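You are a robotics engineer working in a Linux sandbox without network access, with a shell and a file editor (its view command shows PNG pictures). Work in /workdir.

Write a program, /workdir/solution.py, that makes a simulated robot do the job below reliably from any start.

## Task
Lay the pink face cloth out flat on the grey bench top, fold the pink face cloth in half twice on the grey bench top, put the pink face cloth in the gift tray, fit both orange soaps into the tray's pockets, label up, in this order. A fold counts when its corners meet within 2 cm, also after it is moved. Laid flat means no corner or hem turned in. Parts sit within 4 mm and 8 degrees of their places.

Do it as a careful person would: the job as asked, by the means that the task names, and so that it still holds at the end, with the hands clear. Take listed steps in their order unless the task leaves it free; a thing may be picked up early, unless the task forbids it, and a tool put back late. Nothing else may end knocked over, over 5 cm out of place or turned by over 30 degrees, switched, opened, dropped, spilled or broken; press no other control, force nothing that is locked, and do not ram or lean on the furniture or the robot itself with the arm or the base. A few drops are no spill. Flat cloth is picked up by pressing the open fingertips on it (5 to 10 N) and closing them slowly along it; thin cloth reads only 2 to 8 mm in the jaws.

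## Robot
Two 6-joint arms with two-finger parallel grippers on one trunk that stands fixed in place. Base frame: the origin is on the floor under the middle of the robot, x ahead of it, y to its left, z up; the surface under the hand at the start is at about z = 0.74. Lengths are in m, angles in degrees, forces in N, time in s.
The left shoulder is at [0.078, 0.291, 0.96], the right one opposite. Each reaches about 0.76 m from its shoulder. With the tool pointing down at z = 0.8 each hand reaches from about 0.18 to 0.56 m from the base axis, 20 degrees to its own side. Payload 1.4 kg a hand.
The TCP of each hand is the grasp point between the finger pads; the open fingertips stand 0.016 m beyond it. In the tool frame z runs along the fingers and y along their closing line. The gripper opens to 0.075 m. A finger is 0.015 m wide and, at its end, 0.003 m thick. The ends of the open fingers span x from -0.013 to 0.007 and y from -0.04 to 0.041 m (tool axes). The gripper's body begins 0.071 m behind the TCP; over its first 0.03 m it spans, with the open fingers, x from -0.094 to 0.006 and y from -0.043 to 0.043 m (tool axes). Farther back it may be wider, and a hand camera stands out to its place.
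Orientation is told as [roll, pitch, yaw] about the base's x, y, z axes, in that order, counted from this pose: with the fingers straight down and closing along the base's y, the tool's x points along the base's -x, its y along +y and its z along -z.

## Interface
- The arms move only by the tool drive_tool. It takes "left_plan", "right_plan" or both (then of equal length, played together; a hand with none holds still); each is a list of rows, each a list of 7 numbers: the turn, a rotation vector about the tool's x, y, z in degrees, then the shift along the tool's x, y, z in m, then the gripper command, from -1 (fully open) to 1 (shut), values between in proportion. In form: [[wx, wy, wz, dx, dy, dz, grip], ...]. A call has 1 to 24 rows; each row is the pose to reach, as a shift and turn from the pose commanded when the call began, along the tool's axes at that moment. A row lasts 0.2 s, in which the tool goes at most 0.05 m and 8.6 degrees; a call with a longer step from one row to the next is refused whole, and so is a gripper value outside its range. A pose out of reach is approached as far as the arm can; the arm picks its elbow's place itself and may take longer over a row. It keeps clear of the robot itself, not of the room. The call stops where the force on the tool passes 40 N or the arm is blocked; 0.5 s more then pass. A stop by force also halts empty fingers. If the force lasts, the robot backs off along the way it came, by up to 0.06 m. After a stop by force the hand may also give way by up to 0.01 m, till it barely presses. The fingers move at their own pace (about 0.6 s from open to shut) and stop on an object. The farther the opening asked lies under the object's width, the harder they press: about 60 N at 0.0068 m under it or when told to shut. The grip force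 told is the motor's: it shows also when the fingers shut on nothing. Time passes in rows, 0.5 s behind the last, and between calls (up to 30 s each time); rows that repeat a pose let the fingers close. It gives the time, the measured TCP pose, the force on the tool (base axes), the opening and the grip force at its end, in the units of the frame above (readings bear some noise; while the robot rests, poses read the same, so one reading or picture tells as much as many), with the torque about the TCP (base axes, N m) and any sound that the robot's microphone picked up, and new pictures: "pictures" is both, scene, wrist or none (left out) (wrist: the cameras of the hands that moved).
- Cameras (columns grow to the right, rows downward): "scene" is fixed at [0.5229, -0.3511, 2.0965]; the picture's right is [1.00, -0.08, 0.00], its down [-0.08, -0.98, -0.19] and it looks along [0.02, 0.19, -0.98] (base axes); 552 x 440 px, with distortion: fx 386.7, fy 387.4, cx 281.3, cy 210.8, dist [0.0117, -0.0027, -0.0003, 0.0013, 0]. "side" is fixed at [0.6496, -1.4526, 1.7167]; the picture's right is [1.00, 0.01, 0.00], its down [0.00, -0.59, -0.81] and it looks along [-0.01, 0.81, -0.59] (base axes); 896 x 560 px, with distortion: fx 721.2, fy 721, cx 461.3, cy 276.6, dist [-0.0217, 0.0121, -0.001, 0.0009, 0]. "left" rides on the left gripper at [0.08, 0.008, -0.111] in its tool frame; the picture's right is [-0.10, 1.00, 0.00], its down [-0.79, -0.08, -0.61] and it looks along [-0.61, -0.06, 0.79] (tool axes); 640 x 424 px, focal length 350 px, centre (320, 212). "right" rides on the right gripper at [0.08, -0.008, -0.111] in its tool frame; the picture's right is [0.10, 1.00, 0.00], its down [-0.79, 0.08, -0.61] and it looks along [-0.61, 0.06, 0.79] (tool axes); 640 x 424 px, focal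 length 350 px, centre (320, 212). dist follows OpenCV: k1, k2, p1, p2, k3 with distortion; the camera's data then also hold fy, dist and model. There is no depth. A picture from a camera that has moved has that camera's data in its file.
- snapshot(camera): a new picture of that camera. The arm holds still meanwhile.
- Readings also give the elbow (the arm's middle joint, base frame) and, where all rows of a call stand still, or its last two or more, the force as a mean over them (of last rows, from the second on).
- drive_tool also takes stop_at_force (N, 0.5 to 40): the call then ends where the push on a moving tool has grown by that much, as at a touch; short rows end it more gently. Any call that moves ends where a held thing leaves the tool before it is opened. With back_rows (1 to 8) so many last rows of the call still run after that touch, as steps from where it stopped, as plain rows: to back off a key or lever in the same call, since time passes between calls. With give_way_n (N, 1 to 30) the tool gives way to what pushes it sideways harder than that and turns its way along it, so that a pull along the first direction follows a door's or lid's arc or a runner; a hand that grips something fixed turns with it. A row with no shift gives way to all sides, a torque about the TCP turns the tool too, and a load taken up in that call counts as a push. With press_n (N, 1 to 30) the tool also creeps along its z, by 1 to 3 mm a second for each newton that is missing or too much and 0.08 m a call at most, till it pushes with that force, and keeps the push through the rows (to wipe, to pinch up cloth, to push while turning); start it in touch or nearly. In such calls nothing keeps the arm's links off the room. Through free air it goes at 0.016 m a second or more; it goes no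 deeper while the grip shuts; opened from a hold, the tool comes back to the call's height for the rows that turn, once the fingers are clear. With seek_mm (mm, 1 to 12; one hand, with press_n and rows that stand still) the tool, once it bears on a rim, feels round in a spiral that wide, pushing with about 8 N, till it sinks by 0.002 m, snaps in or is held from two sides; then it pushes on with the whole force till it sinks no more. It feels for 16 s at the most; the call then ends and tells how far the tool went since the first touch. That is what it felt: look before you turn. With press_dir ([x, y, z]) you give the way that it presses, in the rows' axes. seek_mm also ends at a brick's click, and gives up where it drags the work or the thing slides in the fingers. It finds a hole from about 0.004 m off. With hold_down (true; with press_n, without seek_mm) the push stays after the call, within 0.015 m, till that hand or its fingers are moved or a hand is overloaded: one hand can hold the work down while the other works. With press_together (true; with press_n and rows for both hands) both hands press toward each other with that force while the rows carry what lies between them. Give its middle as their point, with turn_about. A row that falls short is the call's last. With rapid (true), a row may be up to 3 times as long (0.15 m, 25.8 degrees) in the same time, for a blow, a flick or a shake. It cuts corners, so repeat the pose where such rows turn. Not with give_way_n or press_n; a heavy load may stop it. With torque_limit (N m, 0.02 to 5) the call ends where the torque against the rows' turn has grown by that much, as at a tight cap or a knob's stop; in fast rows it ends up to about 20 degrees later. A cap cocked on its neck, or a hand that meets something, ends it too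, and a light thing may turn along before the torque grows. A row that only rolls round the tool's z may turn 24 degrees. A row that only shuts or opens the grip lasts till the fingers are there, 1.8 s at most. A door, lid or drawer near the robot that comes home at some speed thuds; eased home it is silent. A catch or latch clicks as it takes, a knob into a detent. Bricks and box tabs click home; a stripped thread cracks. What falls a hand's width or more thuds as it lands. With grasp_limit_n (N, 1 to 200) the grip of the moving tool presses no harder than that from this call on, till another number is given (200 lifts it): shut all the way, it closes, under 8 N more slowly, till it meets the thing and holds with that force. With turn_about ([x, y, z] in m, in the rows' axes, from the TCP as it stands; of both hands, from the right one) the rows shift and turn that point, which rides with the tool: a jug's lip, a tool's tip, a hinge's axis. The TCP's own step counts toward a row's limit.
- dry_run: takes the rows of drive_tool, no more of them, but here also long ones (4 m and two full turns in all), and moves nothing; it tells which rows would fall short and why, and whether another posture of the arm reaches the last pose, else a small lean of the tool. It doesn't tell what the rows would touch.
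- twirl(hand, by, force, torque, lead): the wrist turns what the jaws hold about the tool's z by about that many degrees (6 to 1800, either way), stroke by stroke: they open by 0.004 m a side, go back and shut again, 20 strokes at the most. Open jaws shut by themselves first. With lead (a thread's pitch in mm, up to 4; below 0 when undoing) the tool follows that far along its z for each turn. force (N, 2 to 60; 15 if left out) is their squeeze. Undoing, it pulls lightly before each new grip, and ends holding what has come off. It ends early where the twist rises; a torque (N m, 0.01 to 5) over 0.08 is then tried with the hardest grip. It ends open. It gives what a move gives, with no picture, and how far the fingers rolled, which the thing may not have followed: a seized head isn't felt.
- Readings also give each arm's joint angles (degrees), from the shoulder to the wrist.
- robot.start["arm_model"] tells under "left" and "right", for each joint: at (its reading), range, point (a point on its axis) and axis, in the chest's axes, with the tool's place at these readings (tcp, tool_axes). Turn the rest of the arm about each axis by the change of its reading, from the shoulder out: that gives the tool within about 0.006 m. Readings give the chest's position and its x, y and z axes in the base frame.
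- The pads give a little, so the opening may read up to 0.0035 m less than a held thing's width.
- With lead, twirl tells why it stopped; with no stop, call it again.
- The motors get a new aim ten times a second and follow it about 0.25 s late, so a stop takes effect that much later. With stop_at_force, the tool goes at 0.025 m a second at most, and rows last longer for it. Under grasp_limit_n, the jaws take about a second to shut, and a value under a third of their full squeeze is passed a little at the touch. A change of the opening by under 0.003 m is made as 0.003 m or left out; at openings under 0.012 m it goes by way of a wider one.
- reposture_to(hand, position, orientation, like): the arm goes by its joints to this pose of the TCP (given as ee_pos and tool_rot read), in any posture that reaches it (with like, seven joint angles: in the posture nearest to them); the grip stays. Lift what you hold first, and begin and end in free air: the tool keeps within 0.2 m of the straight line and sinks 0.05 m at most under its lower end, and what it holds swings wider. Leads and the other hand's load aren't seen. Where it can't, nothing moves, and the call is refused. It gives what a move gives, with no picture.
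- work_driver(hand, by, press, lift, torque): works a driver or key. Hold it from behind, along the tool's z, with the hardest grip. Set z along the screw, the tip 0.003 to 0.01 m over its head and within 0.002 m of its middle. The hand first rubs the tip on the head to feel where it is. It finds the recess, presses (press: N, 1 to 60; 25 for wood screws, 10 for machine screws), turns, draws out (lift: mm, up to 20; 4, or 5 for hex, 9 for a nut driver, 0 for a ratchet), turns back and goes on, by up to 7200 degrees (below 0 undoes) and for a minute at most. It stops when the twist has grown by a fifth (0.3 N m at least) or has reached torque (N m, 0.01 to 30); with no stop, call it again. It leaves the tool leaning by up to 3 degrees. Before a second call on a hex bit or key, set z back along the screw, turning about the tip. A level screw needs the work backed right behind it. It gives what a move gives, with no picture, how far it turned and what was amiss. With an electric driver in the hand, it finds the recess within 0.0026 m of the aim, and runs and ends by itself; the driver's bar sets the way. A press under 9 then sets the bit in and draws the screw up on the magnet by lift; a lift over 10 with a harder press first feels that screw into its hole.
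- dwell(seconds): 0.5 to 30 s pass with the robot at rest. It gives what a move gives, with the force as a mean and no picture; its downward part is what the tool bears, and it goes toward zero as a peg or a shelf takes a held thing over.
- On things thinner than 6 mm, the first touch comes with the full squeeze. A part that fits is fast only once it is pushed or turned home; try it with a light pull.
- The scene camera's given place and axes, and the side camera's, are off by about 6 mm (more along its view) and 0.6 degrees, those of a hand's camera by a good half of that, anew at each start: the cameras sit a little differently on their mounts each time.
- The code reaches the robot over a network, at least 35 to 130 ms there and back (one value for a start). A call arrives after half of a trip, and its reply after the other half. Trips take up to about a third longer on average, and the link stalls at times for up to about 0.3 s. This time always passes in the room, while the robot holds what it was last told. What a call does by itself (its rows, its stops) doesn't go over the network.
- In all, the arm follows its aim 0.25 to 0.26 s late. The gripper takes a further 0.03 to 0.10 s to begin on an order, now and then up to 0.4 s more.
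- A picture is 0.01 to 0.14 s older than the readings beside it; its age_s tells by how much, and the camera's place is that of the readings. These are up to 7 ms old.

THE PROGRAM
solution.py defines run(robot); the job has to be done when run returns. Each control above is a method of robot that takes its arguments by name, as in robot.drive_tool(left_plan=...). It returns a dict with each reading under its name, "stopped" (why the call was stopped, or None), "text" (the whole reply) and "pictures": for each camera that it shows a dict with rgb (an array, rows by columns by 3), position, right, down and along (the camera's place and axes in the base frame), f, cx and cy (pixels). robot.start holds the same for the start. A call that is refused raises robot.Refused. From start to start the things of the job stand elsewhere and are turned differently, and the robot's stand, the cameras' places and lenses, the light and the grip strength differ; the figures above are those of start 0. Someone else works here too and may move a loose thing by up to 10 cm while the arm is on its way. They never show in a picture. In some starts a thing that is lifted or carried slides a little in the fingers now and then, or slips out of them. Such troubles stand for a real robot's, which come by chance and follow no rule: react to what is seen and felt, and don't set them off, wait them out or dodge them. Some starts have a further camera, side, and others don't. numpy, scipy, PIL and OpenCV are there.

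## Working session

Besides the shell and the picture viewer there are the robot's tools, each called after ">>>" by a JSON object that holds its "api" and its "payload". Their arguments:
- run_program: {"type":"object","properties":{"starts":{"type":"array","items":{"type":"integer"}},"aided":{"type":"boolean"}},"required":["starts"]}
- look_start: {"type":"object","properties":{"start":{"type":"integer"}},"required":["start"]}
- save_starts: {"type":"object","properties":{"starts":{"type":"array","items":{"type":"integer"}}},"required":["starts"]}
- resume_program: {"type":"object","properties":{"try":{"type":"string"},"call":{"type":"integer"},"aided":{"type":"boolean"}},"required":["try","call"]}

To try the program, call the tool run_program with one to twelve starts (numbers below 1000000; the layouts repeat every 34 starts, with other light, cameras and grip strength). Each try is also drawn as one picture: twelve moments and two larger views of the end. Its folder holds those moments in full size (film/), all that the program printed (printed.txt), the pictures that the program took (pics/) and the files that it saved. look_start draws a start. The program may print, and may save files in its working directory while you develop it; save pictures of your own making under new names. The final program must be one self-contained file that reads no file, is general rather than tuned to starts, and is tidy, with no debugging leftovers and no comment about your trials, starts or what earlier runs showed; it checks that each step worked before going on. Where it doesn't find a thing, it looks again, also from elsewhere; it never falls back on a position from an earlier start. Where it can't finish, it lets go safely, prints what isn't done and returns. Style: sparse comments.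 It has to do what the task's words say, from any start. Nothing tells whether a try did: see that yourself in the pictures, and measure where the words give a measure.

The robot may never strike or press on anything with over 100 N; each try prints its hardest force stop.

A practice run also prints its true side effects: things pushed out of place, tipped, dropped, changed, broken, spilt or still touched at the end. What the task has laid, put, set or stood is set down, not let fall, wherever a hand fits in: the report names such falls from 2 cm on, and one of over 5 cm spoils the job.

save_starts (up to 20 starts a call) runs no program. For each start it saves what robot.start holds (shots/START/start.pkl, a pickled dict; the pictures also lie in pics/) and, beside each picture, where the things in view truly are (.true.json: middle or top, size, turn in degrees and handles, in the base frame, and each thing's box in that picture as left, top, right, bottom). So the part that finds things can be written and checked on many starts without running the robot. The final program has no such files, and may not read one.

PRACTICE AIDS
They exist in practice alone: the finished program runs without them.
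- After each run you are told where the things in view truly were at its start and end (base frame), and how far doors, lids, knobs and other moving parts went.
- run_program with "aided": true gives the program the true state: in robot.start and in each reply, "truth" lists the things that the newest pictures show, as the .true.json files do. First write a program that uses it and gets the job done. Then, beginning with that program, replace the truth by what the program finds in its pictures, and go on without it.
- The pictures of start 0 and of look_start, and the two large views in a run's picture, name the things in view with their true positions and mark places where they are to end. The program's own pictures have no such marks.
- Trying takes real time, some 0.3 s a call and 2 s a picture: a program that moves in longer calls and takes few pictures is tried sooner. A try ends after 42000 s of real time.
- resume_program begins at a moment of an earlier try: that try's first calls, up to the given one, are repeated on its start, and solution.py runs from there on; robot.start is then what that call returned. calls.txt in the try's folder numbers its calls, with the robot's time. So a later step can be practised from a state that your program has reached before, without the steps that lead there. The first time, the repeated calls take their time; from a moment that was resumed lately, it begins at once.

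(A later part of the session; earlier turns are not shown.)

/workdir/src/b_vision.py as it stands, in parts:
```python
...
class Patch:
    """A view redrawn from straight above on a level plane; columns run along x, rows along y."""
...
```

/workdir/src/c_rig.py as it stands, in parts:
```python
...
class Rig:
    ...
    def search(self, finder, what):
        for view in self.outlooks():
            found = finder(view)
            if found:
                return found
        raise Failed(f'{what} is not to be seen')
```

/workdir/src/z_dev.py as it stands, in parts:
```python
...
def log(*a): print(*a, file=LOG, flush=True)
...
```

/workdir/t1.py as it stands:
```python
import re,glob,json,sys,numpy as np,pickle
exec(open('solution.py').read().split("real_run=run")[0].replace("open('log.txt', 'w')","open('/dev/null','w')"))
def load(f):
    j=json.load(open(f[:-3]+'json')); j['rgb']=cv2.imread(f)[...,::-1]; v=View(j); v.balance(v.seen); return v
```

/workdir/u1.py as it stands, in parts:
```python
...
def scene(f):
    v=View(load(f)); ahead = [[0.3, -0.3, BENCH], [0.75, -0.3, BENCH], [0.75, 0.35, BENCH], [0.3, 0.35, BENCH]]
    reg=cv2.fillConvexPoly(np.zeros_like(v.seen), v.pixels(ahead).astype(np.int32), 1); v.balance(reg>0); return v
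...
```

>>> {"api": "run_program", "payload": {"starts": [260,261,262,263,264,265,266,267,268,269,270,271], "aided": true}}

```text
start 260: the program ran to its end; ended at 659 s after 421 calls; force stops 0; side effects: none; picture: runs/094_start260/film.png
truly, at the start (base frame, m): pink face cloth middle [0.577, 0.281, 0.757], its own corners [[0.554, 0.291, 0.743], [0.449, 0.281, 0.745], [0.486, 0.268, 0.76], [0.64, 0.197, 0.743]], 36% lying open; grey bench top top [0.545, -0.13, 0.74], turned -90.0 degrees; gift tray top [0.484, -0.338, 0.745], turned 144.0 degrees; wooden gift tray middle [0.459, -0.32, 0.756], turned 144.0 degrees; lemongrass guest soap middle [0.24, -0.231, 0.754], turned -90.0 degrees; lemongrass guest soap middle [0.24, -0.309, 0.754], turned -90.0 degrees; white soap tray middle [0.24, -0.27, 0.744], turned -90.0 degrees
truly, at the end (base frame, m): pink face cloth middle [0.419, 0.182, 0.75], its own corners [[0.268, 0.247, 0.743], [0.335, 0.055, 0.743], [0.513, 0.13, 0.743], [0.521, 0.301, 0.746]], 63% lying open; grey bench top top [0.545, -0.13, 0.74], turned -90.0 degrees; gift tray top [0.484, -0.338, 0.745], turned 144.0 degrees; wooden gift tray middle [0.459, -0.32, 0.756], turned 144.0 degrees; lemongrass guest soap middle [0.24, -0.231, 0.754], turned -90.0 degrees; lemongrass guest soap middle [0.24, -0.309, 0.754], turned -90.0 degrees; white soap tray middle [0.24, -0.27, 0.744], turned -90.0 degrees
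The corners may not meet: folding again.

start 261: the program ran to its end; ended at 645 s after 422 calls; force stops 1, the hardest at 40 N; side effects: none; picture: runs/094_start261/film.png
truly, at the start (base frame, m): pink face cloth middle [0.656, 0.208, 0.756], its own corners [[0.648, 0.233, 0.743], [0.528, 0.194, 0.746], [0.586, 0.108, 0.744], [0.743, 0.146, 0.743]], 42% lying open; grey bench top top [0.595, -0.23, 0.74], turned -90.0 degrees; gift tray top [0.546, -0.365, 0.745], turned -137.0 degrees; wooden gift tray middle [0.523, -0.386, 0.756], turned -137.0 degrees; lemongrass guest soap middle [0.285, -0.326, 0.754], turned -90.0 degrees; lemongrass guest soap middle [0.285, -0.404, 0.754], turned -90.0 degrees; white soap tray middle [0.285, -0.365, 0.744], turned -90.0 degrees
truly, at the end (base frame, m): pink face cloth middle [0.354, 0.093, 0.75], its own corners [[0.203, 0.213, 0.751], [0.391, 0.115, 0.742], [0.372, -0.048, 0.743], [0.355, 0.054, 0.743]], 42% lying open; grey bench top top [0.595, -0.23, 0.74], turned -90.0 degrees; gift tray top [0.546, -0.365, 0.745], turned -137.0 degrees; wooden gift tray middle [0.523, -0.386, 0.756], turned -137.0 degrees; lemongrass guest soap middle [0.285, -0.326, 0.754], turned -90.0 degrees; lemongrass guest soap middle [0.285, -0.404, 0.754], turned -90.0 degrees; white soap tray middle [0.285, -0.365, 0.744], turned -90.0 degrees
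The corners may not meet: folding again.

start 262: the program ran to its end; ended at 664 s after 425 calls; force stops 0; side effects: none; picture: runs/094_start262/film.png
truly, at the start (base frame, m): pink face cloth middle [0.573, 0.309, 0.758], its own corners [[0.562, 0.331, 0.743], [0.447, 0.269, 0.745], [0.499, 0.247, 0.765], [0.663, 0.266, 0.744]], 37% lying open; grey bench top top [0.545, -0.08, 0.74], turned -90.0 degrees; gift tray top [0.516, -0.122, 0.745], turned -164.0 degrees; wooden gift tray middle [0.487, -0.13, 0.756], turned -164.0 degrees; lemongrass guest soap middle [0.232, -0.165, 0.754], turned -91.0 degrees; lemongrass guest soap middle [0.231, -0.243, 0.754], turned -91.0 degrees; white soap tray middle [0.232, -0.204, 0.744], turned -91.0 degrees
truly, at the end (base frame, m): pink face cloth middle [0.5, 0.247, 0.757], its own corners [[0.561, 0.194, 0.743], [0.56, 0.212, 0.744], [0.578, 0.364, 0.743], [0.509, 0.205, 0.743]], 32% lying open; grey bench top top [0.545, -0.08, 0.74], turned -90.0 degrees; gift tray top [0.516, -0.122, 0.745], turned -164.0 degrees; wooden gift tray middle [0.487, -0.13, 0.756], turned -164.0 degrees; lemongrass guest soap middle [0.232, -0.165, 0.754], turned -91.0 degrees; lemongrass guest soap middle [0.231, -0.243, 0.754], turned -91.0 degrees; white soap tray middle [0.232, -0.204, 0.744], turned -91.0 degrees
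The corners may not meet: folding again.

start 263: the program ran to its end; ended at 643 s after 434 calls; force stops 0; side effects: none; picture: runs/094_start263/film.png
truly, at the start (base frame, m): pink face cloth middle [0.635, 0.331, 0.757], its own corners [[0.621, 0.352, 0.743], [0.517, 0.279, 0.745], [0.607, 0.216, 0.743], [0.739, 0.304, 0.743]], 42% lying open; grey bench top top [0.545, -0.08, 0.74], turned -90.0 degrees; gift tray top [0.494, -0.245, 0.745], turned -176.0 degrees; wooden gift tray middle [0.463, -0.247, 0.756], turned -176.0 degrees; lemongrass guest soap middle [0.246, -0.183, 0.754], turned -88.0 degrees; lemongrass guest soap middle [0.249, -0.261, 0.754], turned -88.0 degrees; white soap tray middle [0.247, -0.222, 0.744], turned -88.0 degrees
truly, at the end (base frame, m): pink face cloth middle [0.323, 0.144, 0.752], its own corners [[0.198, 0.024, 0.755], [0.301, 0.056, 0.752], [0.482, 0.177, 0.743], [0.27, 0.266, 0.747]], 53% lying open; grey bench top top [0.545, -0.08, 0.74], turned -90.0 degrees; gift tray top [0.494, -0.245, 0.745], turned -176.0 degrees; wooden gift tray middle [0.463, -0.247, 0.756], turned -176.0 degrees; lemongrass guest soap middle [0.246, -0.183, 0.754], turned -88.0 degrees; lemongrass guest soap middle [0.249, -0.261, 0.754], turned -88.0 degrees; white soap tray middle [0.247, -0.222, 0.744], turned -88.0 degrees
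The corners may not meet: folding again.

start 264: the program ran to its end; ended at 679 s after 461 calls; force stops 0; side effects: none; picture: runs/094_start264/film.png
truly, at the start (base frame, m): pink face cloth middle [0.571, 0.231, 0.758], its own corners [[0.551, 0.254, 0.743], [0.446, 0.227, 0.745], [0.48, 0.222, 0.762], [0.642, 0.149, 0.743]], 35% lying open; grey bench top top [0.545, -0.18, 0.74], turned -90.0 degrees; gift tray top [0.415, -0.39, 0.745], turned 76.0 degrees; wooden gift tray middle [0.422, -0.36, 0.756], turned 76.0 degrees; lemongrass guest soap middle [0.237, -0.279, 0.754], turned -95.0 degrees; lemongrass guest soap middle [0.231, -0.356, 0.754], turned -95.0 degrees; white soap tray middle [0.234, -0.317, 0.744], turned -95.0 degrees
truly, at the end (base frame, m): pink face cloth middle [0.391, 0.069, 0.752], its own corners [[0.45, 0.012, 0.764], [0.446, 0.003, 0.743], [0.457, 0.0, 0.744], [0.451, -0.002, 0.759]], 27% lying open; grey bench top top [0.545, -0.18, 0.74], turned -90.0 degrees; gift tray top [0.415, -0.39, 0.745], turned 76.0 degrees; wooden gift tray middle [0.422, -0.36, 0.756], turned 76.0 degrees; lemongrass guest soap middle [0.237, -0.279, 0.754], turned -95.0 degrees; lemongrass guest soap middle [0.231, -0.356, 0.754], turned -95.0 degrees; white soap tray middle [0.234, -0.317, 0.744], turned -95.0 degrees
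The corners may not meet: folding again.

start 265: the program ran to its end; ended at 699 s after 494 calls; force stops 0; side effects: none; picture: runs/094_start265/film.png
truly, at the start (base frame, m): pink face cloth middle [0.587, 0.232, 0.757], its own corners [[0.579, 0.258, 0.743], [0.461, 0.209, 0.75], [0.521, 0.136, 0.751], [0.679, 0.175, 0.743]], 41% lying open; grey bench top top [0.545, -0.18, 0.74], turned -90.0 degrees; gift tray top [0.47, -0.244, 0.745], turned -113.0 degrees; wooden gift tray middle [0.458, -0.272, 0.756], turned -113.0 degrees; lemongrass guest soap middle [0.231, -0.26, 0.754], turned -83.0 degrees; lemongrass guest soap middle [0.241, -0.337, 0.754], turned -83.0 degrees; white soap tray middle [0.236, -0.299, 0.744], turned -83.0 degrees
truly, at the end (base frame, m): pink face cloth middle [0.388, 0.084, 0.752], its own corners [[0.458, 0.032, 0.743], [0.458, 0.022, 0.749], [0.454, 0.02, 0.758], [0.456, 0.035, 0.762]], 27% lying open; grey bench top top [0.545, -0.18, 0.74], turned -90.0 degrees; gift tray top [0.47, -0.244, 0.745], turned -113.0 degrees; wooden gift tray middle [0.458, -0.272, 0.756], turned -113.0 degrees; lemongrass guest soap middle [0.231, -0.26, 0.754], turned -83.0 degrees; lemongrass guest soap middle [0.241, -0.337, 0.754], turned -83.0 degrees; white soap tray middle [0.236, -0.299, 0.744], turned -83.0 degrees
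The corners may not meet: folding again.

start 266: the program ran to its end; ended at 678 s after 488 calls; force stops 1, the hardest at 50 N; side effects: none; picture: runs/094_start266/film.png
truly, at the start (base frame, m): pink face cloth middle [0.61, 0.4, 0.758], its own corners [[0.602, 0.426, 0.743], [0.483, 0.389, 0.745], [0.523, 0.35, 0.76], [0.684, 0.328, 0.743]], 38% lying open; grey bench top top [0.645, -0.03, 0.74], turned -90.0 degrees; gift tray top [0.567, -0.256, 0.745], turned 106.0 degrees; wooden gift tray middle [0.558, -0.226, 0.756], turned 106.0 degrees; lemongrass guest soap middle [0.345, -0.107, 0.754], turned -92.0 degrees; lemongrass guest soap middle [0.342, -0.185, 0.754], turned -92.0 degrees; white soap tray middle [0.344, -0.146, 0.744], turned -92.0 degrees
truly, at the end (base frame, m): pink face cloth middle [0.565, -0.269, 0.759], its own corners [[0.518, -0.34, 0.759], [0.528, -0.346, 0.77], [0.532, -0.352, 0.748], [0.521, -0.349, 0.748]], 26% lying open; grey bench top top [0.645, -0.03, 0.74], turned -90.0 degrees; gift tray top [0.566, -0.256, 0.745], turned 106.0 degrees; wooden gift tray middle [0.557, -0.226, 0.756], turned 106.0 degrees; lemongrass guest soap middle [0.345, -0.107, 0.754], turned -92.0 degrees; lemongrass guest soap middle [0.342, -0.185, 0.754], turned -92.0 degrees; white soap tray middle [0.344, -0.146, 0.744], turned -92.0 degrees
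The corners may not meet: folding again.

start 267: the program ran to its end; ended at 696 s after 484 calls; force stops 0; side effects: none; picture: runs/094_start267/film.png
truly, at the start (base frame, m): pink face cloth middle [0.549, 0.19, 0.758], its own corners [[0.549, 0.216, 0.742], [0.422, 0.211, 0.745], [0.452, 0.161, 0.76], [0.607, 0.104, 0.743]], 39% lying open; grey bench top top [0.545, -0.23, 0.74], turned -90.0 degrees; gift tray top [0.42, -0.467, 0.745], turned 90.0 degrees; wooden gift tray middle [0.42, -0.436, 0.756], turned 90.0 degrees; lemongrass guest soap middle [0.249, -0.308, 0.754], turned -114.0 degrees; lemongrass guest soap middle [0.217, -0.379, 0.754], turned -114.0 degrees; white soap tray middle [0.233, -0.344, 0.744], turned -114.0 degrees
truly, at the end (base frame, m): pink face cloth middle [0.374, 0.052, 0.752], its own corners [[0.439, -0.002, 0.764], [0.44, -0.008, 0.743], [0.439, -0.017, 0.75], [0.432, -0.014, 0.762]], 27% lying open; grey bench top top [0.545, -0.23, 0.74], turned -90.0 degrees; gift tray top [0.42, -0.467, 0.745], turned 90.0 degrees; wooden gift tray middle [0.42, -0.436, 0.756], turned 90.0 degrees; lemongrass guest soap middle [0.249, -0.308, 0.754], turned -114.0 degrees; lemongrass guest soap middle [0.217, -0.379, 0.754], turned -114.0 degrees; white soap tray middle [0.233, -0.344, 0.744], turned -114.0 degrees
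The corners may not meet: folding again.

start 268: the program ran to its end; ended at 641 s after 446 calls; force stops 0; side effects: none; picture: runs/094_start268/film.png
truly, at the start (base frame, m): pink face cloth middle [0.565, 0.276, 0.757], its own corners [[0.559, 0.306, 0.743], [0.438, 0.279, 0.747], [0.476, 0.211, 0.751], [0.64, 0.2, 0.743]], 41% lying open; grey bench top top [0.545, -0.18, 0.74], turned -90.0 degrees; gift tray top [0.459, -0.402, 0.745], turned 103.0 degrees; wooden gift tray middle [0.452, -0.372, 0.756], turned 103.0 degrees; lemongrass guest soap middle [0.229, -0.265, 0.754], turned -77.0 degrees; lemongrass guest soap middle [0.246, -0.341, 0.754], turned -77.0 degrees; white soap tray middle [0.238, -0.303, 0.744], turned -77.0 degrees
truly, at the end (base frame, m): pink face cloth middle [0.356, 0.249, 0.756], its own corners [[0.515, 0.268, 0.744], [0.306, 0.28, 0.744], [0.268, 0.286, 0.781], [0.315, 0.329, 0.749]], 39% lying open; grey bench top top [0.545, -0.18, 0.74], turned -90.0 degrees; gift tray top [0.458, -0.402, 0.745], turned 103.0 degrees; wooden gift tray middle [0.451, -0.372, 0.756], turned 103.0 degrees; lemongrass guest soap middle [0.229, -0.265, 0.754], turned -77.0 degrees; lemongrass guest soap middle [0.246, -0.341, 0.754], turned -77.0 degrees; white soap tray middle [0.238, -0.303, 0.744], turned -77.0 degrees
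The corners may not meet: folding again.

start 269: the program ran to its end; ended at 662 s after 437 calls; force stops 0; side effects: none; picture: runs/094_start269/film.png
truly, at the start (base frame, m): pink face cloth middle [0.588, 0.396, 0.757], its own corners [[0.589, 0.424, 0.743], [0.459, 0.419, 0.745], [0.492, 0.345, 0.756], [0.653, 0.316, 0.743]], 40% lying open; grey bench top top [0.545, -0.03, 0.74], turned -90.0 degrees; gift tray top [0.466, -0.113, 0.745], turned -106.0 degrees; wooden gift tray middle [0.458, -0.142, 0.756], turned -106.0 degrees; lemongrass guest soap middle [0.251, -0.133, 0.754], turned -98.0 degrees; lemongrass guest soap middle [0.24, -0.21, 0.754], turned -98.0 degrees; white soap tray middle [0.246, -0.171, 0.744], turned -98.0 degrees
truly, at the end (base frame, m): pink face cloth middle [0.361, 0.203, 0.752], its own corners [[0.297, 0.363, 0.746], [0.362, 0.14, 0.743], [0.456, 0.175, 0.743], [0.328, 0.127, 0.767]], 43% lying open; grey bench top top [0.545, -0.03, 0.74], turned -90.0 degrees; gift tray top [0.466, -0.113, 0.745], turned -106.0 degrees; wooden gift tray middle [0.458, -0.142, 0.756], turned -106.0 degrees; lemongrass guest soap middle [0.251, -0.133, 0.754], turned -98.0 degrees; lemongrass guest soap middle [0.24, -0.21, 0.754], turned -98.0 degrees; white soap tray middle [0.246, -0.171, 0.744], turned -98.0 degrees
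The corners may not meet: folding again.

start 270: the program ran to its end; ended at 668 s after 421 calls; force stops 0; side effects: none; picture: runs/094_start270/film.png
truly, at the start (base frame, m): pink face cloth middle [0.489, 0.306, 0.755], its own corners [[0.485, 0.336, 0.742], [0.363, 0.337, 0.748], [0.398, 0.205, 0.743], [0.558, 0.219, 0.743]], 48% lying open; grey bench top top [0.545, -0.13, 0.74], turned -90.0 degrees; gift tray top [0.511, -0.253, 0.745], turned 162.0 degrees; wooden gift tray middle [0.481, -0.244, 0.756], turned 162.0 degrees; lemongrass guest soap middle [0.251, -0.226, 0.754], turned -94.0 degrees; lemongrass guest soap middle [0.245, -0.304, 0.754], turned -94.0 degrees; white soap tray middle [0.248, -0.265, 0.744], turned -94.0 degrees
truly, at the end (base frame, m): pink face cloth middle [0.43, 0.192, 0.752], its own corners [[0.574, 0.302, 0.756], [0.432, 0.222, 0.743], [0.417, 0.101, 0.743], [0.373, 0.3, 0.743]], 51% lying open; grey bench top top [0.545, -0.13, 0.74], turned -90.0 degrees; gift tray top [0.511, -0.253, 0.745], turned 162.0 degrees; wooden gift tray middle [0.481, -0.244, 0.756], turned 162.0 degrees; lemongrass guest soap middle [0.251, -0.226, 0.754], turned -94.0 degrees; lemongrass guest soap middle [0.245, -0.304, 0.754], turned -94.0 degrees; white soap tray middle [0.248, -0.265, 0.744], turned -94.0 degrees
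The corners may not meet: folding again.

start 271: the program ran to its end; ended at 665 s after 430 calls; force stops 0; side effects: none; picture: runs/094_start271/film.png
truly, at the start (base frame, m): pink face cloth middle [0.558, 0.271, 0.756], its own corners [[0.548, 0.296, 0.743], [0.429, 0.263, 0.745], [0.48, 0.192, 0.752], [0.643, 0.202, 0.743]], 40% lying open; grey bench top top [0.545, -0.13, 0.74], turned -90.0 degrees; gift tray top [0.461, -0.246, 0.745], turned -119.0 degrees; wooden gift tray middle [0.445, -0.273, 0.756], turned -119.0 degrees; lemongrass guest soap middle [0.232, -0.236, 0.754], turned -103.0 degrees; lemongrass guest soap middle [0.214, -0.312, 0.754], turned -103.0 degrees; white soap tray middle [0.223, -0.274, 0.744], turned -103.0 degrees
truly, at the end (base frame, m): pink face cloth middle [0.352, 0.184, 0.754], its own corners [[0.491, 0.123, 0.746], [0.412, 0.19, 0.745], [0.262, 0.189, 0.743], [0.402, 0.211, 0.749]], 35% lying open; grey bench top top [0.545, -0.13, 0.74], turned -90.0 degrees; gift tray top [0.461, -0.246, 0.745], turned -119.0 degrees; wooden gift tray middle [0.445, -0.273, 0.756], turned -119.0 degrees; lemongrass guest soap middle [0.232, -0.236, 0.754], turned -103.0 degrees; lemongrass guest soap middle [0.214, -0.312, 0.754], turned -103.0 degrees; white soap tray middle [0.223, -0.274, 0.744], turned -103.0 degrees
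The corners may not meet: folding again.
```

```bash
cd /workdir; for d in runs/094_start*; do echo "== $d"; grep -E "^(LOOK|SHAKE|PULL|LAY|FOLD|STOW|GAP|NOTE|ST stow|SLIDE)|stopped|EXC" $d/log.txt | python3 -c "
import sys,re
o=[]
for l in sys.stdin:
    if l.startswith('LOOK'): m=re.search(r't=(\d+).*area=([\d.]+)',l); o.append(f'{m[2][1:] if m[2][0]==\"0\" else m[2]}')
    elif l.startswith('ST stow'): o.append('['+l.split(' z ')[0][8:]+' '+l.split()[-1]+']')
    elif l.startswith('GAP'): o.append('GAP'+l[3:11].strip())
    elif l.startswith('SHAKE'): o.append('UNPACK' if 'push' in l else 'SHAKE')
    elif l.startswith('NOTE'): o.append('('+l[5:16].strip()+')')
    elif 'stopped' in l: o.append('STOP!')
    else: o.append({'PULL':'p','LAY':'L'}.get(l.split()[0],l.split()[0]))
print(' '.join(o))"; done
```

```text
== runs/094_start260
.38 p .53 p .53 p .56 p .65 L 1.01 FOLD1 .53 FOLD2 .27 STOW (again) GAPNone [- .25 [B[-13, 3] C[-14, -1] D[-13, -1] max=14 t=334] UNPACK .40 p .41 p .44 p .43 p STOP! .45 p STOP! .45 p .43 p .52 p .55 p .60 p .62
== runs/094_start261
.42 p .73 L (level right) 1.00 FOLD1 STOP! (again) .51 FOLD2 .26 STOW (again) GAP0.01448 .27 [B[-13, 7] C[-15, 7] D[-2, 6] max=17 t=262] UNPACK .41 p .43 p .45 p .46 p .49 p .36 p .47 p .52 p .52 p .50 p .45 SHAKE .36 p STOP! .40
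== runs/094_start262
.43 p .54 p .64 L (doubled) .67 L 1.06 FOLD1 .55 FOLD2 .28 STOW GAP0.01827 .26 [B[-22, -8] C[-28, -5] D[-15, -15] max=28 t=316] UNPACK .32 SHAKE .40 p STOP! .40 p .40 p .43 p STOP! .39 p STOP! .43 p .39 SHAKE .31 p .29 p .34 p .34
== runs/094_start263
.43 p .77 L 1.00 L 1.02 FOLD1 .53 FOLD2 .27 STOW GAPNone [- .27 [B[-10, -12] C[-13, -7] D[-2, 3] max=17 t=266] UNPACK .44 p .45 p .47 p .47 p .46 p .48 p .35 p .39 p .41 SHAKE .31 p .31 p .35 p .38 p .53
== runs/094_start264
.35 p .48 p .74 p .71 p .80 L (level right) 1.01 FOLD1 .52 FOLD2 .27 STOW (level right) GAP0.01123 .28 [B[-19, 2] C[-18, 7] D[-12, 8] max=20 t=357] UNPACK .46 p .56 p .62 p .70 L (level right) .70 L 1.02 FOLD1 .51 FOLD2 .27
== runs/094_start265
.40 p .77 L 1.01 FOLD1 .51 FOLD2 .27 STOW GAP0.00900 .27 [B[-12, 2] C[-10, 6] D[-5, 4] max=12 t=240] UNPACK .44 p .45 p .41 p .42 p .35 p .30 p .34 SHAKE .41 p .49 p .76 p .92 L 1.01 FOLD1 .51 FOLD2 .27
== runs/094_start266
.40 p .79 p .84 L 1.00 FOLD1 .51 FOLD2 .28 STOW GAP0.01894 .25 [B[-12, 8] C[-11, 14] D[1, 5] max=18 t=268] UNPACK .36 p .41 p .50 p .51 p .61 L (doubled) .63 p .61 L STOP! 1.01 FOLD1 (again) .51 FOLD2 .27 STOW GAP0.01202 .26 [B[-10, 6] C[-11, 15] D[-2, 7] max=18 t=678]
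== runs/094_start267
.37 p .65 L .98 FOLD1 .50 FOLD2 .27 STOW GAP0.01924 .26 [B[-11, 4] C[-11, 9] D[5, 1] max=18 t=232] UNPACK .42 p .45 p .42 p .43 p .61 p .45 p STOP! .44 p .48 p .64 L (doubled) .70 L .72 L .99 FOLD1 .50 FOLD2 .27
== runs/094_start268
.42 p .81 L (level right) STOP! (doubled) .82 L STOP! .99 FOLD1 (again) .53 FOLD2 .28 STOW (again) GAP0.02190 .27 [B[-9, -3] C[-15, -1] D[2, -6] max=17 t=287] UNPACK .41 p .50 p .40 p .39 p .43 p STOP! .45 p .48 p .48 SHAKE .47 p .47 p STOP! .45 p .48 p .39
== runs/094_start269
.40 p .78 p .80 L (level right) .79 p .81 L (level right) .99 FOLD1 .52 FOLD2 .28 STOW GAP0.01688 .28 [B[-9, -1] C[-12, 2] D[3, 1] max=15 t=354] UNPACK .42 p .42 p .44 p STOP! .45 p .45 p .41 p .47 p .46 p .52 p .41 p .43
== runs/094_start270
.49 p .90 L 1.03 FOLD1 .53 FOLD2 .27 STOW (again) GAP0.01262 .28 [B[-15, -3] C[-15, -3] D[-4, -4] max=15 t=249] UNPACK .40 p .40 p .32 p .39 p .42 p STOP! .43 p .48 p .46 p .47 p .50 p .45 p .50 p .51 p .52
== runs/094_start271
.39 p .72 L .95 L .98 FOLD1 (again) .51 FOLD2 .27 STOW (again) GAPNone [- .27 [B[-8, -5] C[-10, 1] D[4, 0] max=14 t=289] UNPACK .36 p .43 p .44 p .43 p .44 p .45 p .41 p .45 SHAKE .35 p .35 p .35 p .32 p .34
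```

```bash
cd /workdir; cat > t5.py <<'E'
exec(open('t1.py').read())
run=sys.argv[1]; N=int(sys.argv[2]) if len(sys.argv)>2 else 8
rows=[]
for d in sorted(glob.glob(f'runs/{run}_start*')):
    L=open(d+'/log.txt').read().split('\n'); ev=[]; on=False
    for l in L:
        if l.startswith('SHAKE') and 'push' in l: on=True
        if on and l.startswith('LOOK'): ev.append([float(re.search(r't=(\d+)',l)[1]),np.array(eval(l.split('oc=')[1])),None])
        if on and l.startswith('PULL') and ev: ev[-1][2]=np.array([float(x) for x in re.findall(r'-?\d+\.\d*',l)]).reshape(2,2)
    calls={int(l.split()[0]):float(l.split()[1]) for l in open(d+'/calls.txt') if l[0].isdigit()}
    pics=sorted(glob.glob(d+'/pics/*scene.png'))
    sc=[(json.load(open(f[:-3]+'json')),f) for f in pics]
    # order: n-th LOOK <-> scene picture
    looks=[float(re.search(r't=(\d+)',l)[1]) for l in L if l.startswith('LOOK')]
    snaps=[t for l in open(d+'/calls.txt') if 'snapshot' in l for t in [float(l.split()[1])]]
    ims=[]
    for t,oc,pull in ev[:N]:
        k=int(np.argmin(abs(np.array(snaps)-t))); v=load(pics[k]) if len(pics)==len(snaps) else None
        P=Patch(v,(0.15,-0.15),(0.7,0.42),0.0028); im=np.clip(P.rgb,0,255).astype(np.uint8)[...,::-1].copy()
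        px=lambda p: tuple(((np.array(p[:2])-P.low)/P.res).astype(int).tolist())
        for i,c in enumerate(oc): cv2.circle(im,px(c),2,[(255,0,0),(0,160,0),(0,0,255),(0,0,0)][i],-1)
        if pull is not None: cv2.arrowedLine(im,px(pull[0]),px(pull[1]),(0,255,255),1,tipLength=0.05)
        ims.append(im)
    if ims:
        ims+=[np.zeros_like(ims[0])]*(N-len(ims)); rows.append(np.hstack(ims))
cv2.imwrite('v/o1.png',np.vstack(rows[:6])); cv2.imwrite('v/o2.png',np.vstack(rows[6:]))
E
python3 t5.py 094 9
```

```text
Traceback (most recent call last):
  File "/workdir/t5.py", line 19, in <module>
    P=Patch(v,(0.15,-0.15),(0.7,0.42),0.0028); im=np.clip(P.rgb,0,255).astype(np.uint8)[...,::-1].copy()
  File "<string>", line 290, in __init__
AttributeError: 'NoneType' object has no attribute 'pixels'
```

View /workdir/v/o1.png

```text
The path /workdir/v/o1.png does not exist. Please provide a valid path.
```

```bash
cd /workdir; d=runs/094_start260; ls $d/pics | grep scene | tr '\n' ' '; grep snapshot $d/calls.txt | tr '\n' ' '; cat $d/pics/$(ls $d/pics | grep scene.json | tail -1) | head -c 600; ls $d/pics | wc -l; ls $d/pics | tail -5
```

```text
000_scene.json 000_scene.png 003_scene.json 003_scene.png 023_scene.json 023_scene.png 043_scene.json 043_scene.png 061_scene.json 061_scene.png 080_scene.json 080_scene.png 104_scene.json 104_scene.png 159_scene.json 159_scene.png 215_scene.json 215_scene.png 241_scene.json 241_scene.png 255_scene.json 255_scene.png 278_scene.json 278_scene.png 295_scene.json 295_scene.png 313_scene.json 313_scene.png 332_scene.json 332_scene.png 352_scene.json 352_scene.png 374_scene.json 374_scene.png 393_scene.json 393_scene.png 410_scene.json 410_scene.png 426_scene.json 426_scene.png 442_scene.json 442_scene.png 459_scene.json 459_scene.png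 3 3.5 s snapshot 20 36.0 s snapshot 36 63.3 s snapshot 50 97.5 s snapshot 66 120.3 s snapshot 86 153.2 s snapshot 135 218.0 s snapshot 187 281.7 s snapshot 211 319.2 s snapshot 225 334.5 s snapshot 247 372.1 s snapshot 263 396.9 s snapshot 280 423.6 s snapshot 298 455.4 s snapshot 317 479.6 s snapshot 338 514.2 s snapshot 356 546.5 s snapshot 372 575.5 s snapshot 388 602.5 s snapshot 404 630.9 s snapshot 421 659.1 s snapshot {"position": [0.6834, -0.441, 2.0714], "right": [0.8048, 0.5935, 0.0], "down": [0.5753, -0.7802, -0.2454], "along": [-0.1457, 0.1975, -0.9694], "f": 307.2, "cx": 281.3, "cy": 210.8, "fy": 307.7, "dist": [0.0117, -0.0027, -0.0003, 0.0013, 0], "model": "radial", "age_s": 0.128}198
444_left.png
448_left.json
448_left.png
459_scene.json
459_scene.png
```

```bash
cd /workdir; sed -i "s/pics=sorted(glob.glob(d+'\/pics\/\*scene.png'))/pics=sorted(glob.glob(d+'\/pics\/*scene.png'))[1:]/; s/if len(pics)==len(snaps) else None//" t5.py; python3 t5.py 094 9
```

```text
(no output)
```

View /workdir/v/o1.png

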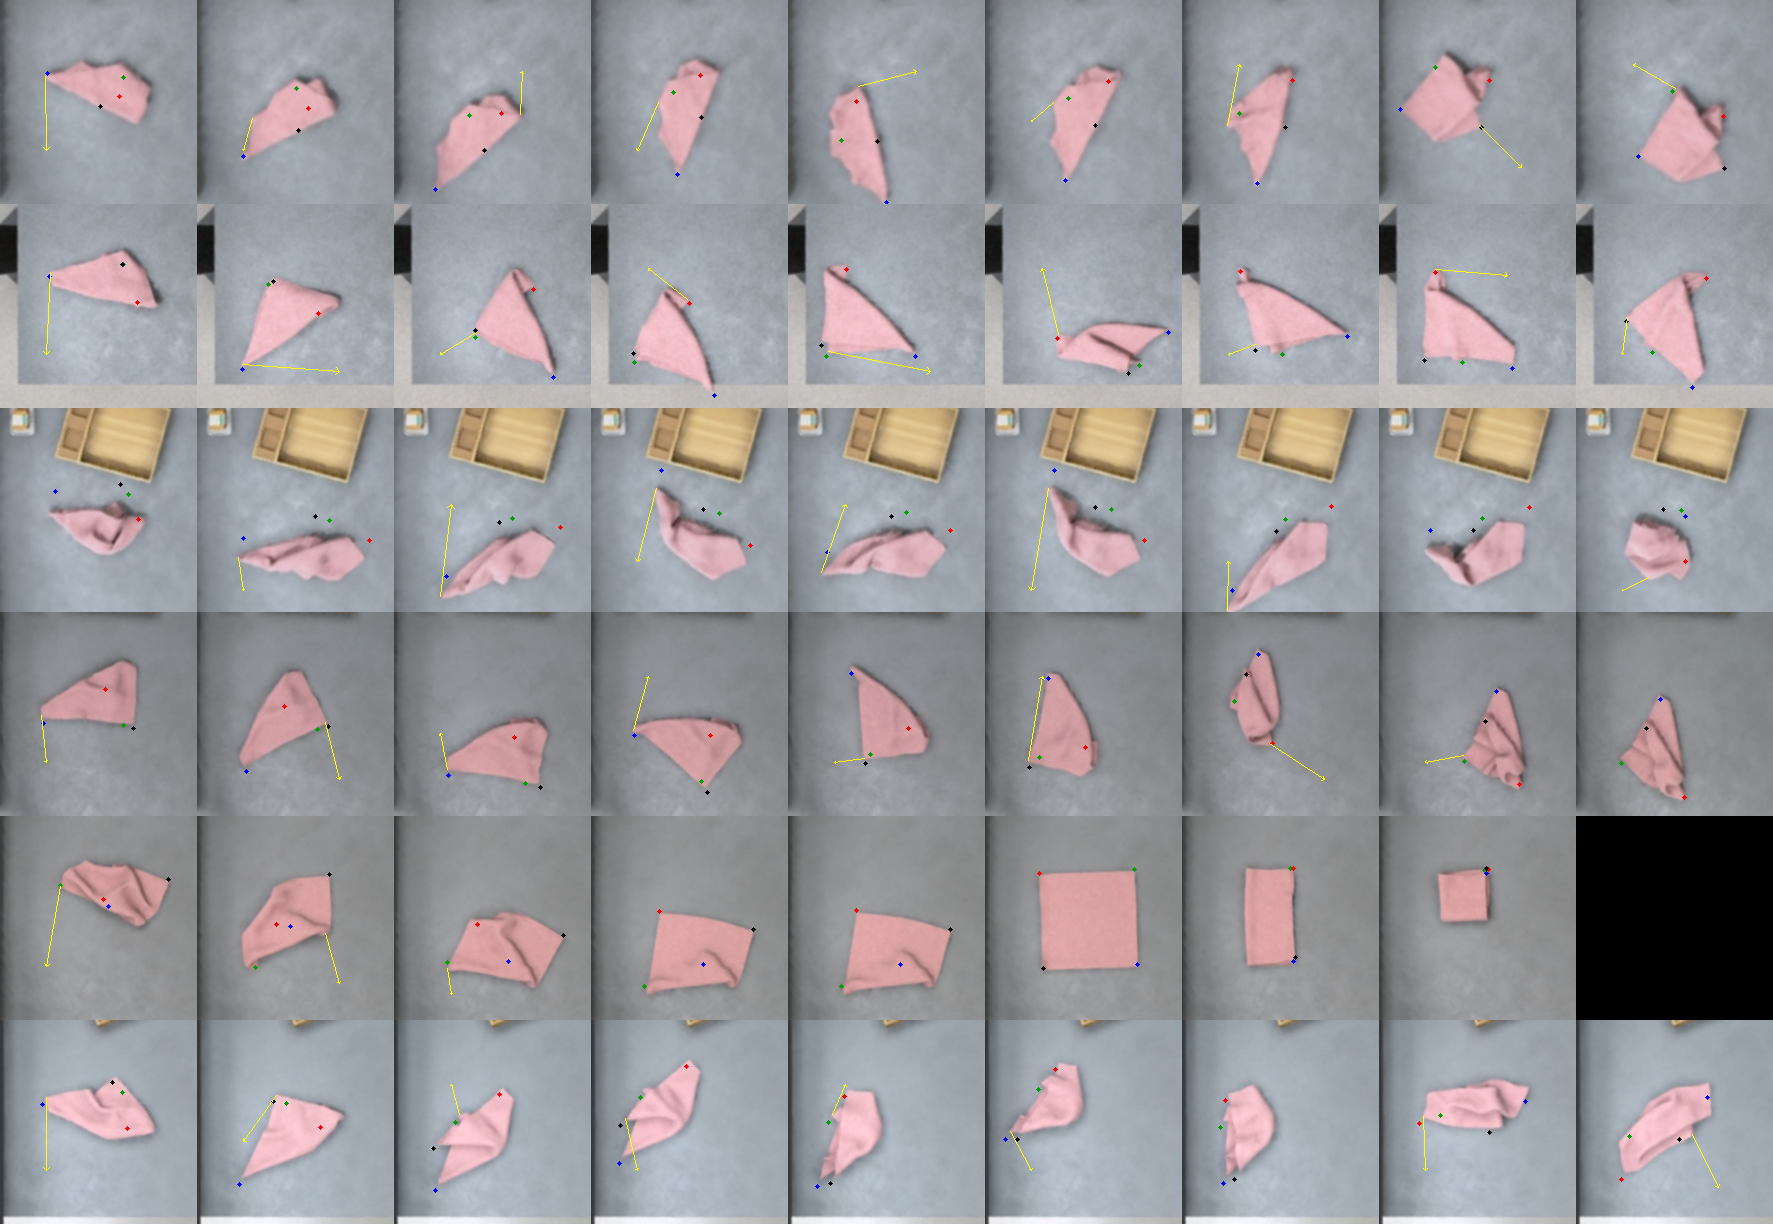

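```bash
cd /workdir; for d in runs/094_start*; do grep LOOK $d/log.txt | tail -1 | cut -c1-40; done; grep -m8 sight runs/094_start262/log.txt; grep -h -B3 -A3 "stopped" runs/094_start26[09]/log.txt | cut -c1-200 | head -40; ls runs | grep -v -E "^[0-9]+_start[0-9]+$" | head
```

```text
LOOK t=659/1887 area=0.62 angles=[86, 99
LOOK t=645/1762 area=0.40 angles=[62, 13
LOOK t=663/1893 area=0.34 angles=[100, 1
LOOK t=643/1794 area=0.53 angles=[132, 1
LOOK t=679/1758 area=0.27 angles=[100, 9
LOOK t=699/2035 area=0.27 angles=[99, 92
LOOK t=678/1810 area=0.26 angles=[94, 97
LOOK t=696/1897 area=0.27 angles=[98, 92
LOOK t=641/1812 area=0.39 angles=[137, 9
LOOK t=662/1830 area=0.43 angles=[108, 5
LOOK t=668/1896 area=0.52 angles=[124, 5
LOOK t=664/1918 area=0.34 angles=[94, 93
  sight left [ 18. -45.] [0. 0.] 0.96
  sight left [-2. -7.] [ 18. -45.] 0.97
  sight left [ 5. -2.] [ 16. -52.] 0.97
  sight left [-3.  0.] [ 21. -54.] 0.96
  sight left [0. 2.] [ 18. -54.] 0.95
  sight right [10. -5.] [ 13. -36.] 0.96
  sight left [1. 1.] [ 18. -52.] 0.94
  sight right [ 2. -3.] [ 23. -41.] 0.94
PULL left [0.338 0.138] [0.28 0.27]
  sight left [  1. -12.] [ 7. -0.] 0.98
  sight left [-2.  0.] [  8. -12.] 0.97
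  | ['stopped in row 6 (left hand): the held thing left the tool; the commanded pose is now the measured one']
  pinch   t=469 l p=[0.364 0.128 0.761] e=[-0.2  0.4  6.9] rot=[0. 0. 5.] F=[-0.  1. 13.] w=0.0061 ff=33.6
  carry   t=470 l p=[0.356 0.144 0.79 ] e=[ 1.1 -2.6 -2.7] rot=[-0. -0.  4.] F=[ 5. -4. -2.] w=0.0053 ff=58.1
  carry   t=472 l p=[0.301 0.255 0.763] e=[-5.  -4.6  3.7] rot=[ -0.   1. -22.] F=[ 3. -4. 10.] w=0.0051 ff=57.8
--
PULL right [0.346 0.092] [0.51 0.05]
  sight right [-7. -8.] [ 9. 11.] 0.97
  sight right [ 1. -2.] [2. 3.] 0.97
  | ['stopped in row 8 (right hand): the held thing left the tool; the commanded pose is now the measured one']
  pinch   t=497 r p=[0.35  0.116 0.76 ] e=[3.5 7.  5. ] rot=[ -1. -18. 103.] F=[ 5.  5. 12.] w=0.0086 ff=40.1
  carry   t=498 r p=[0.374 0.103 0.798] e=[3.6 1.2 3.4] rot=[ -1. -17. 102.] F=[-0.  1. -3.] w=0.0086 ff=40.2
  carry   t=500 r p=[0.502 0.067 0.764] e=[-4.3 -0.9  2.7] rot=[-14.  -1. 131.] F=[1. 2. 6.] w=0.0082 ff=38.1
--
PULL left [0.293 0.295] [0.31  0.093]
  sight left [-4. -7.] [16. 10.] 0.97
  sight left [-5. -1.] [12.  3.] 0.97
  | ['stopped in row 8 (left hand): the held thing left the tool; the commanded pose is now the measured one']
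  pinch   t=458 l p=[0.318 0.31  0.759] e=[-0.3  5.   5.4] rot=[ 2. -0. 22.] F=[-1.  1. 13.] w=0.0062 ff=21.6
  carry   t=459 l p=[0.324 0.277 0.793] e=[ 2.9  2.6 -0.2] rot=[ 0. -1. 21.] F=[-1.  1. -2.] w=0.0062 ff=21.9
  carry   t=462 l p=[0.332 0.107 0.763] e=[-4.1  4.5  3.1] rot=[ 0. -0. 54.] F=[-5.  4.  6.] w=0.0061 ff=20.8
```

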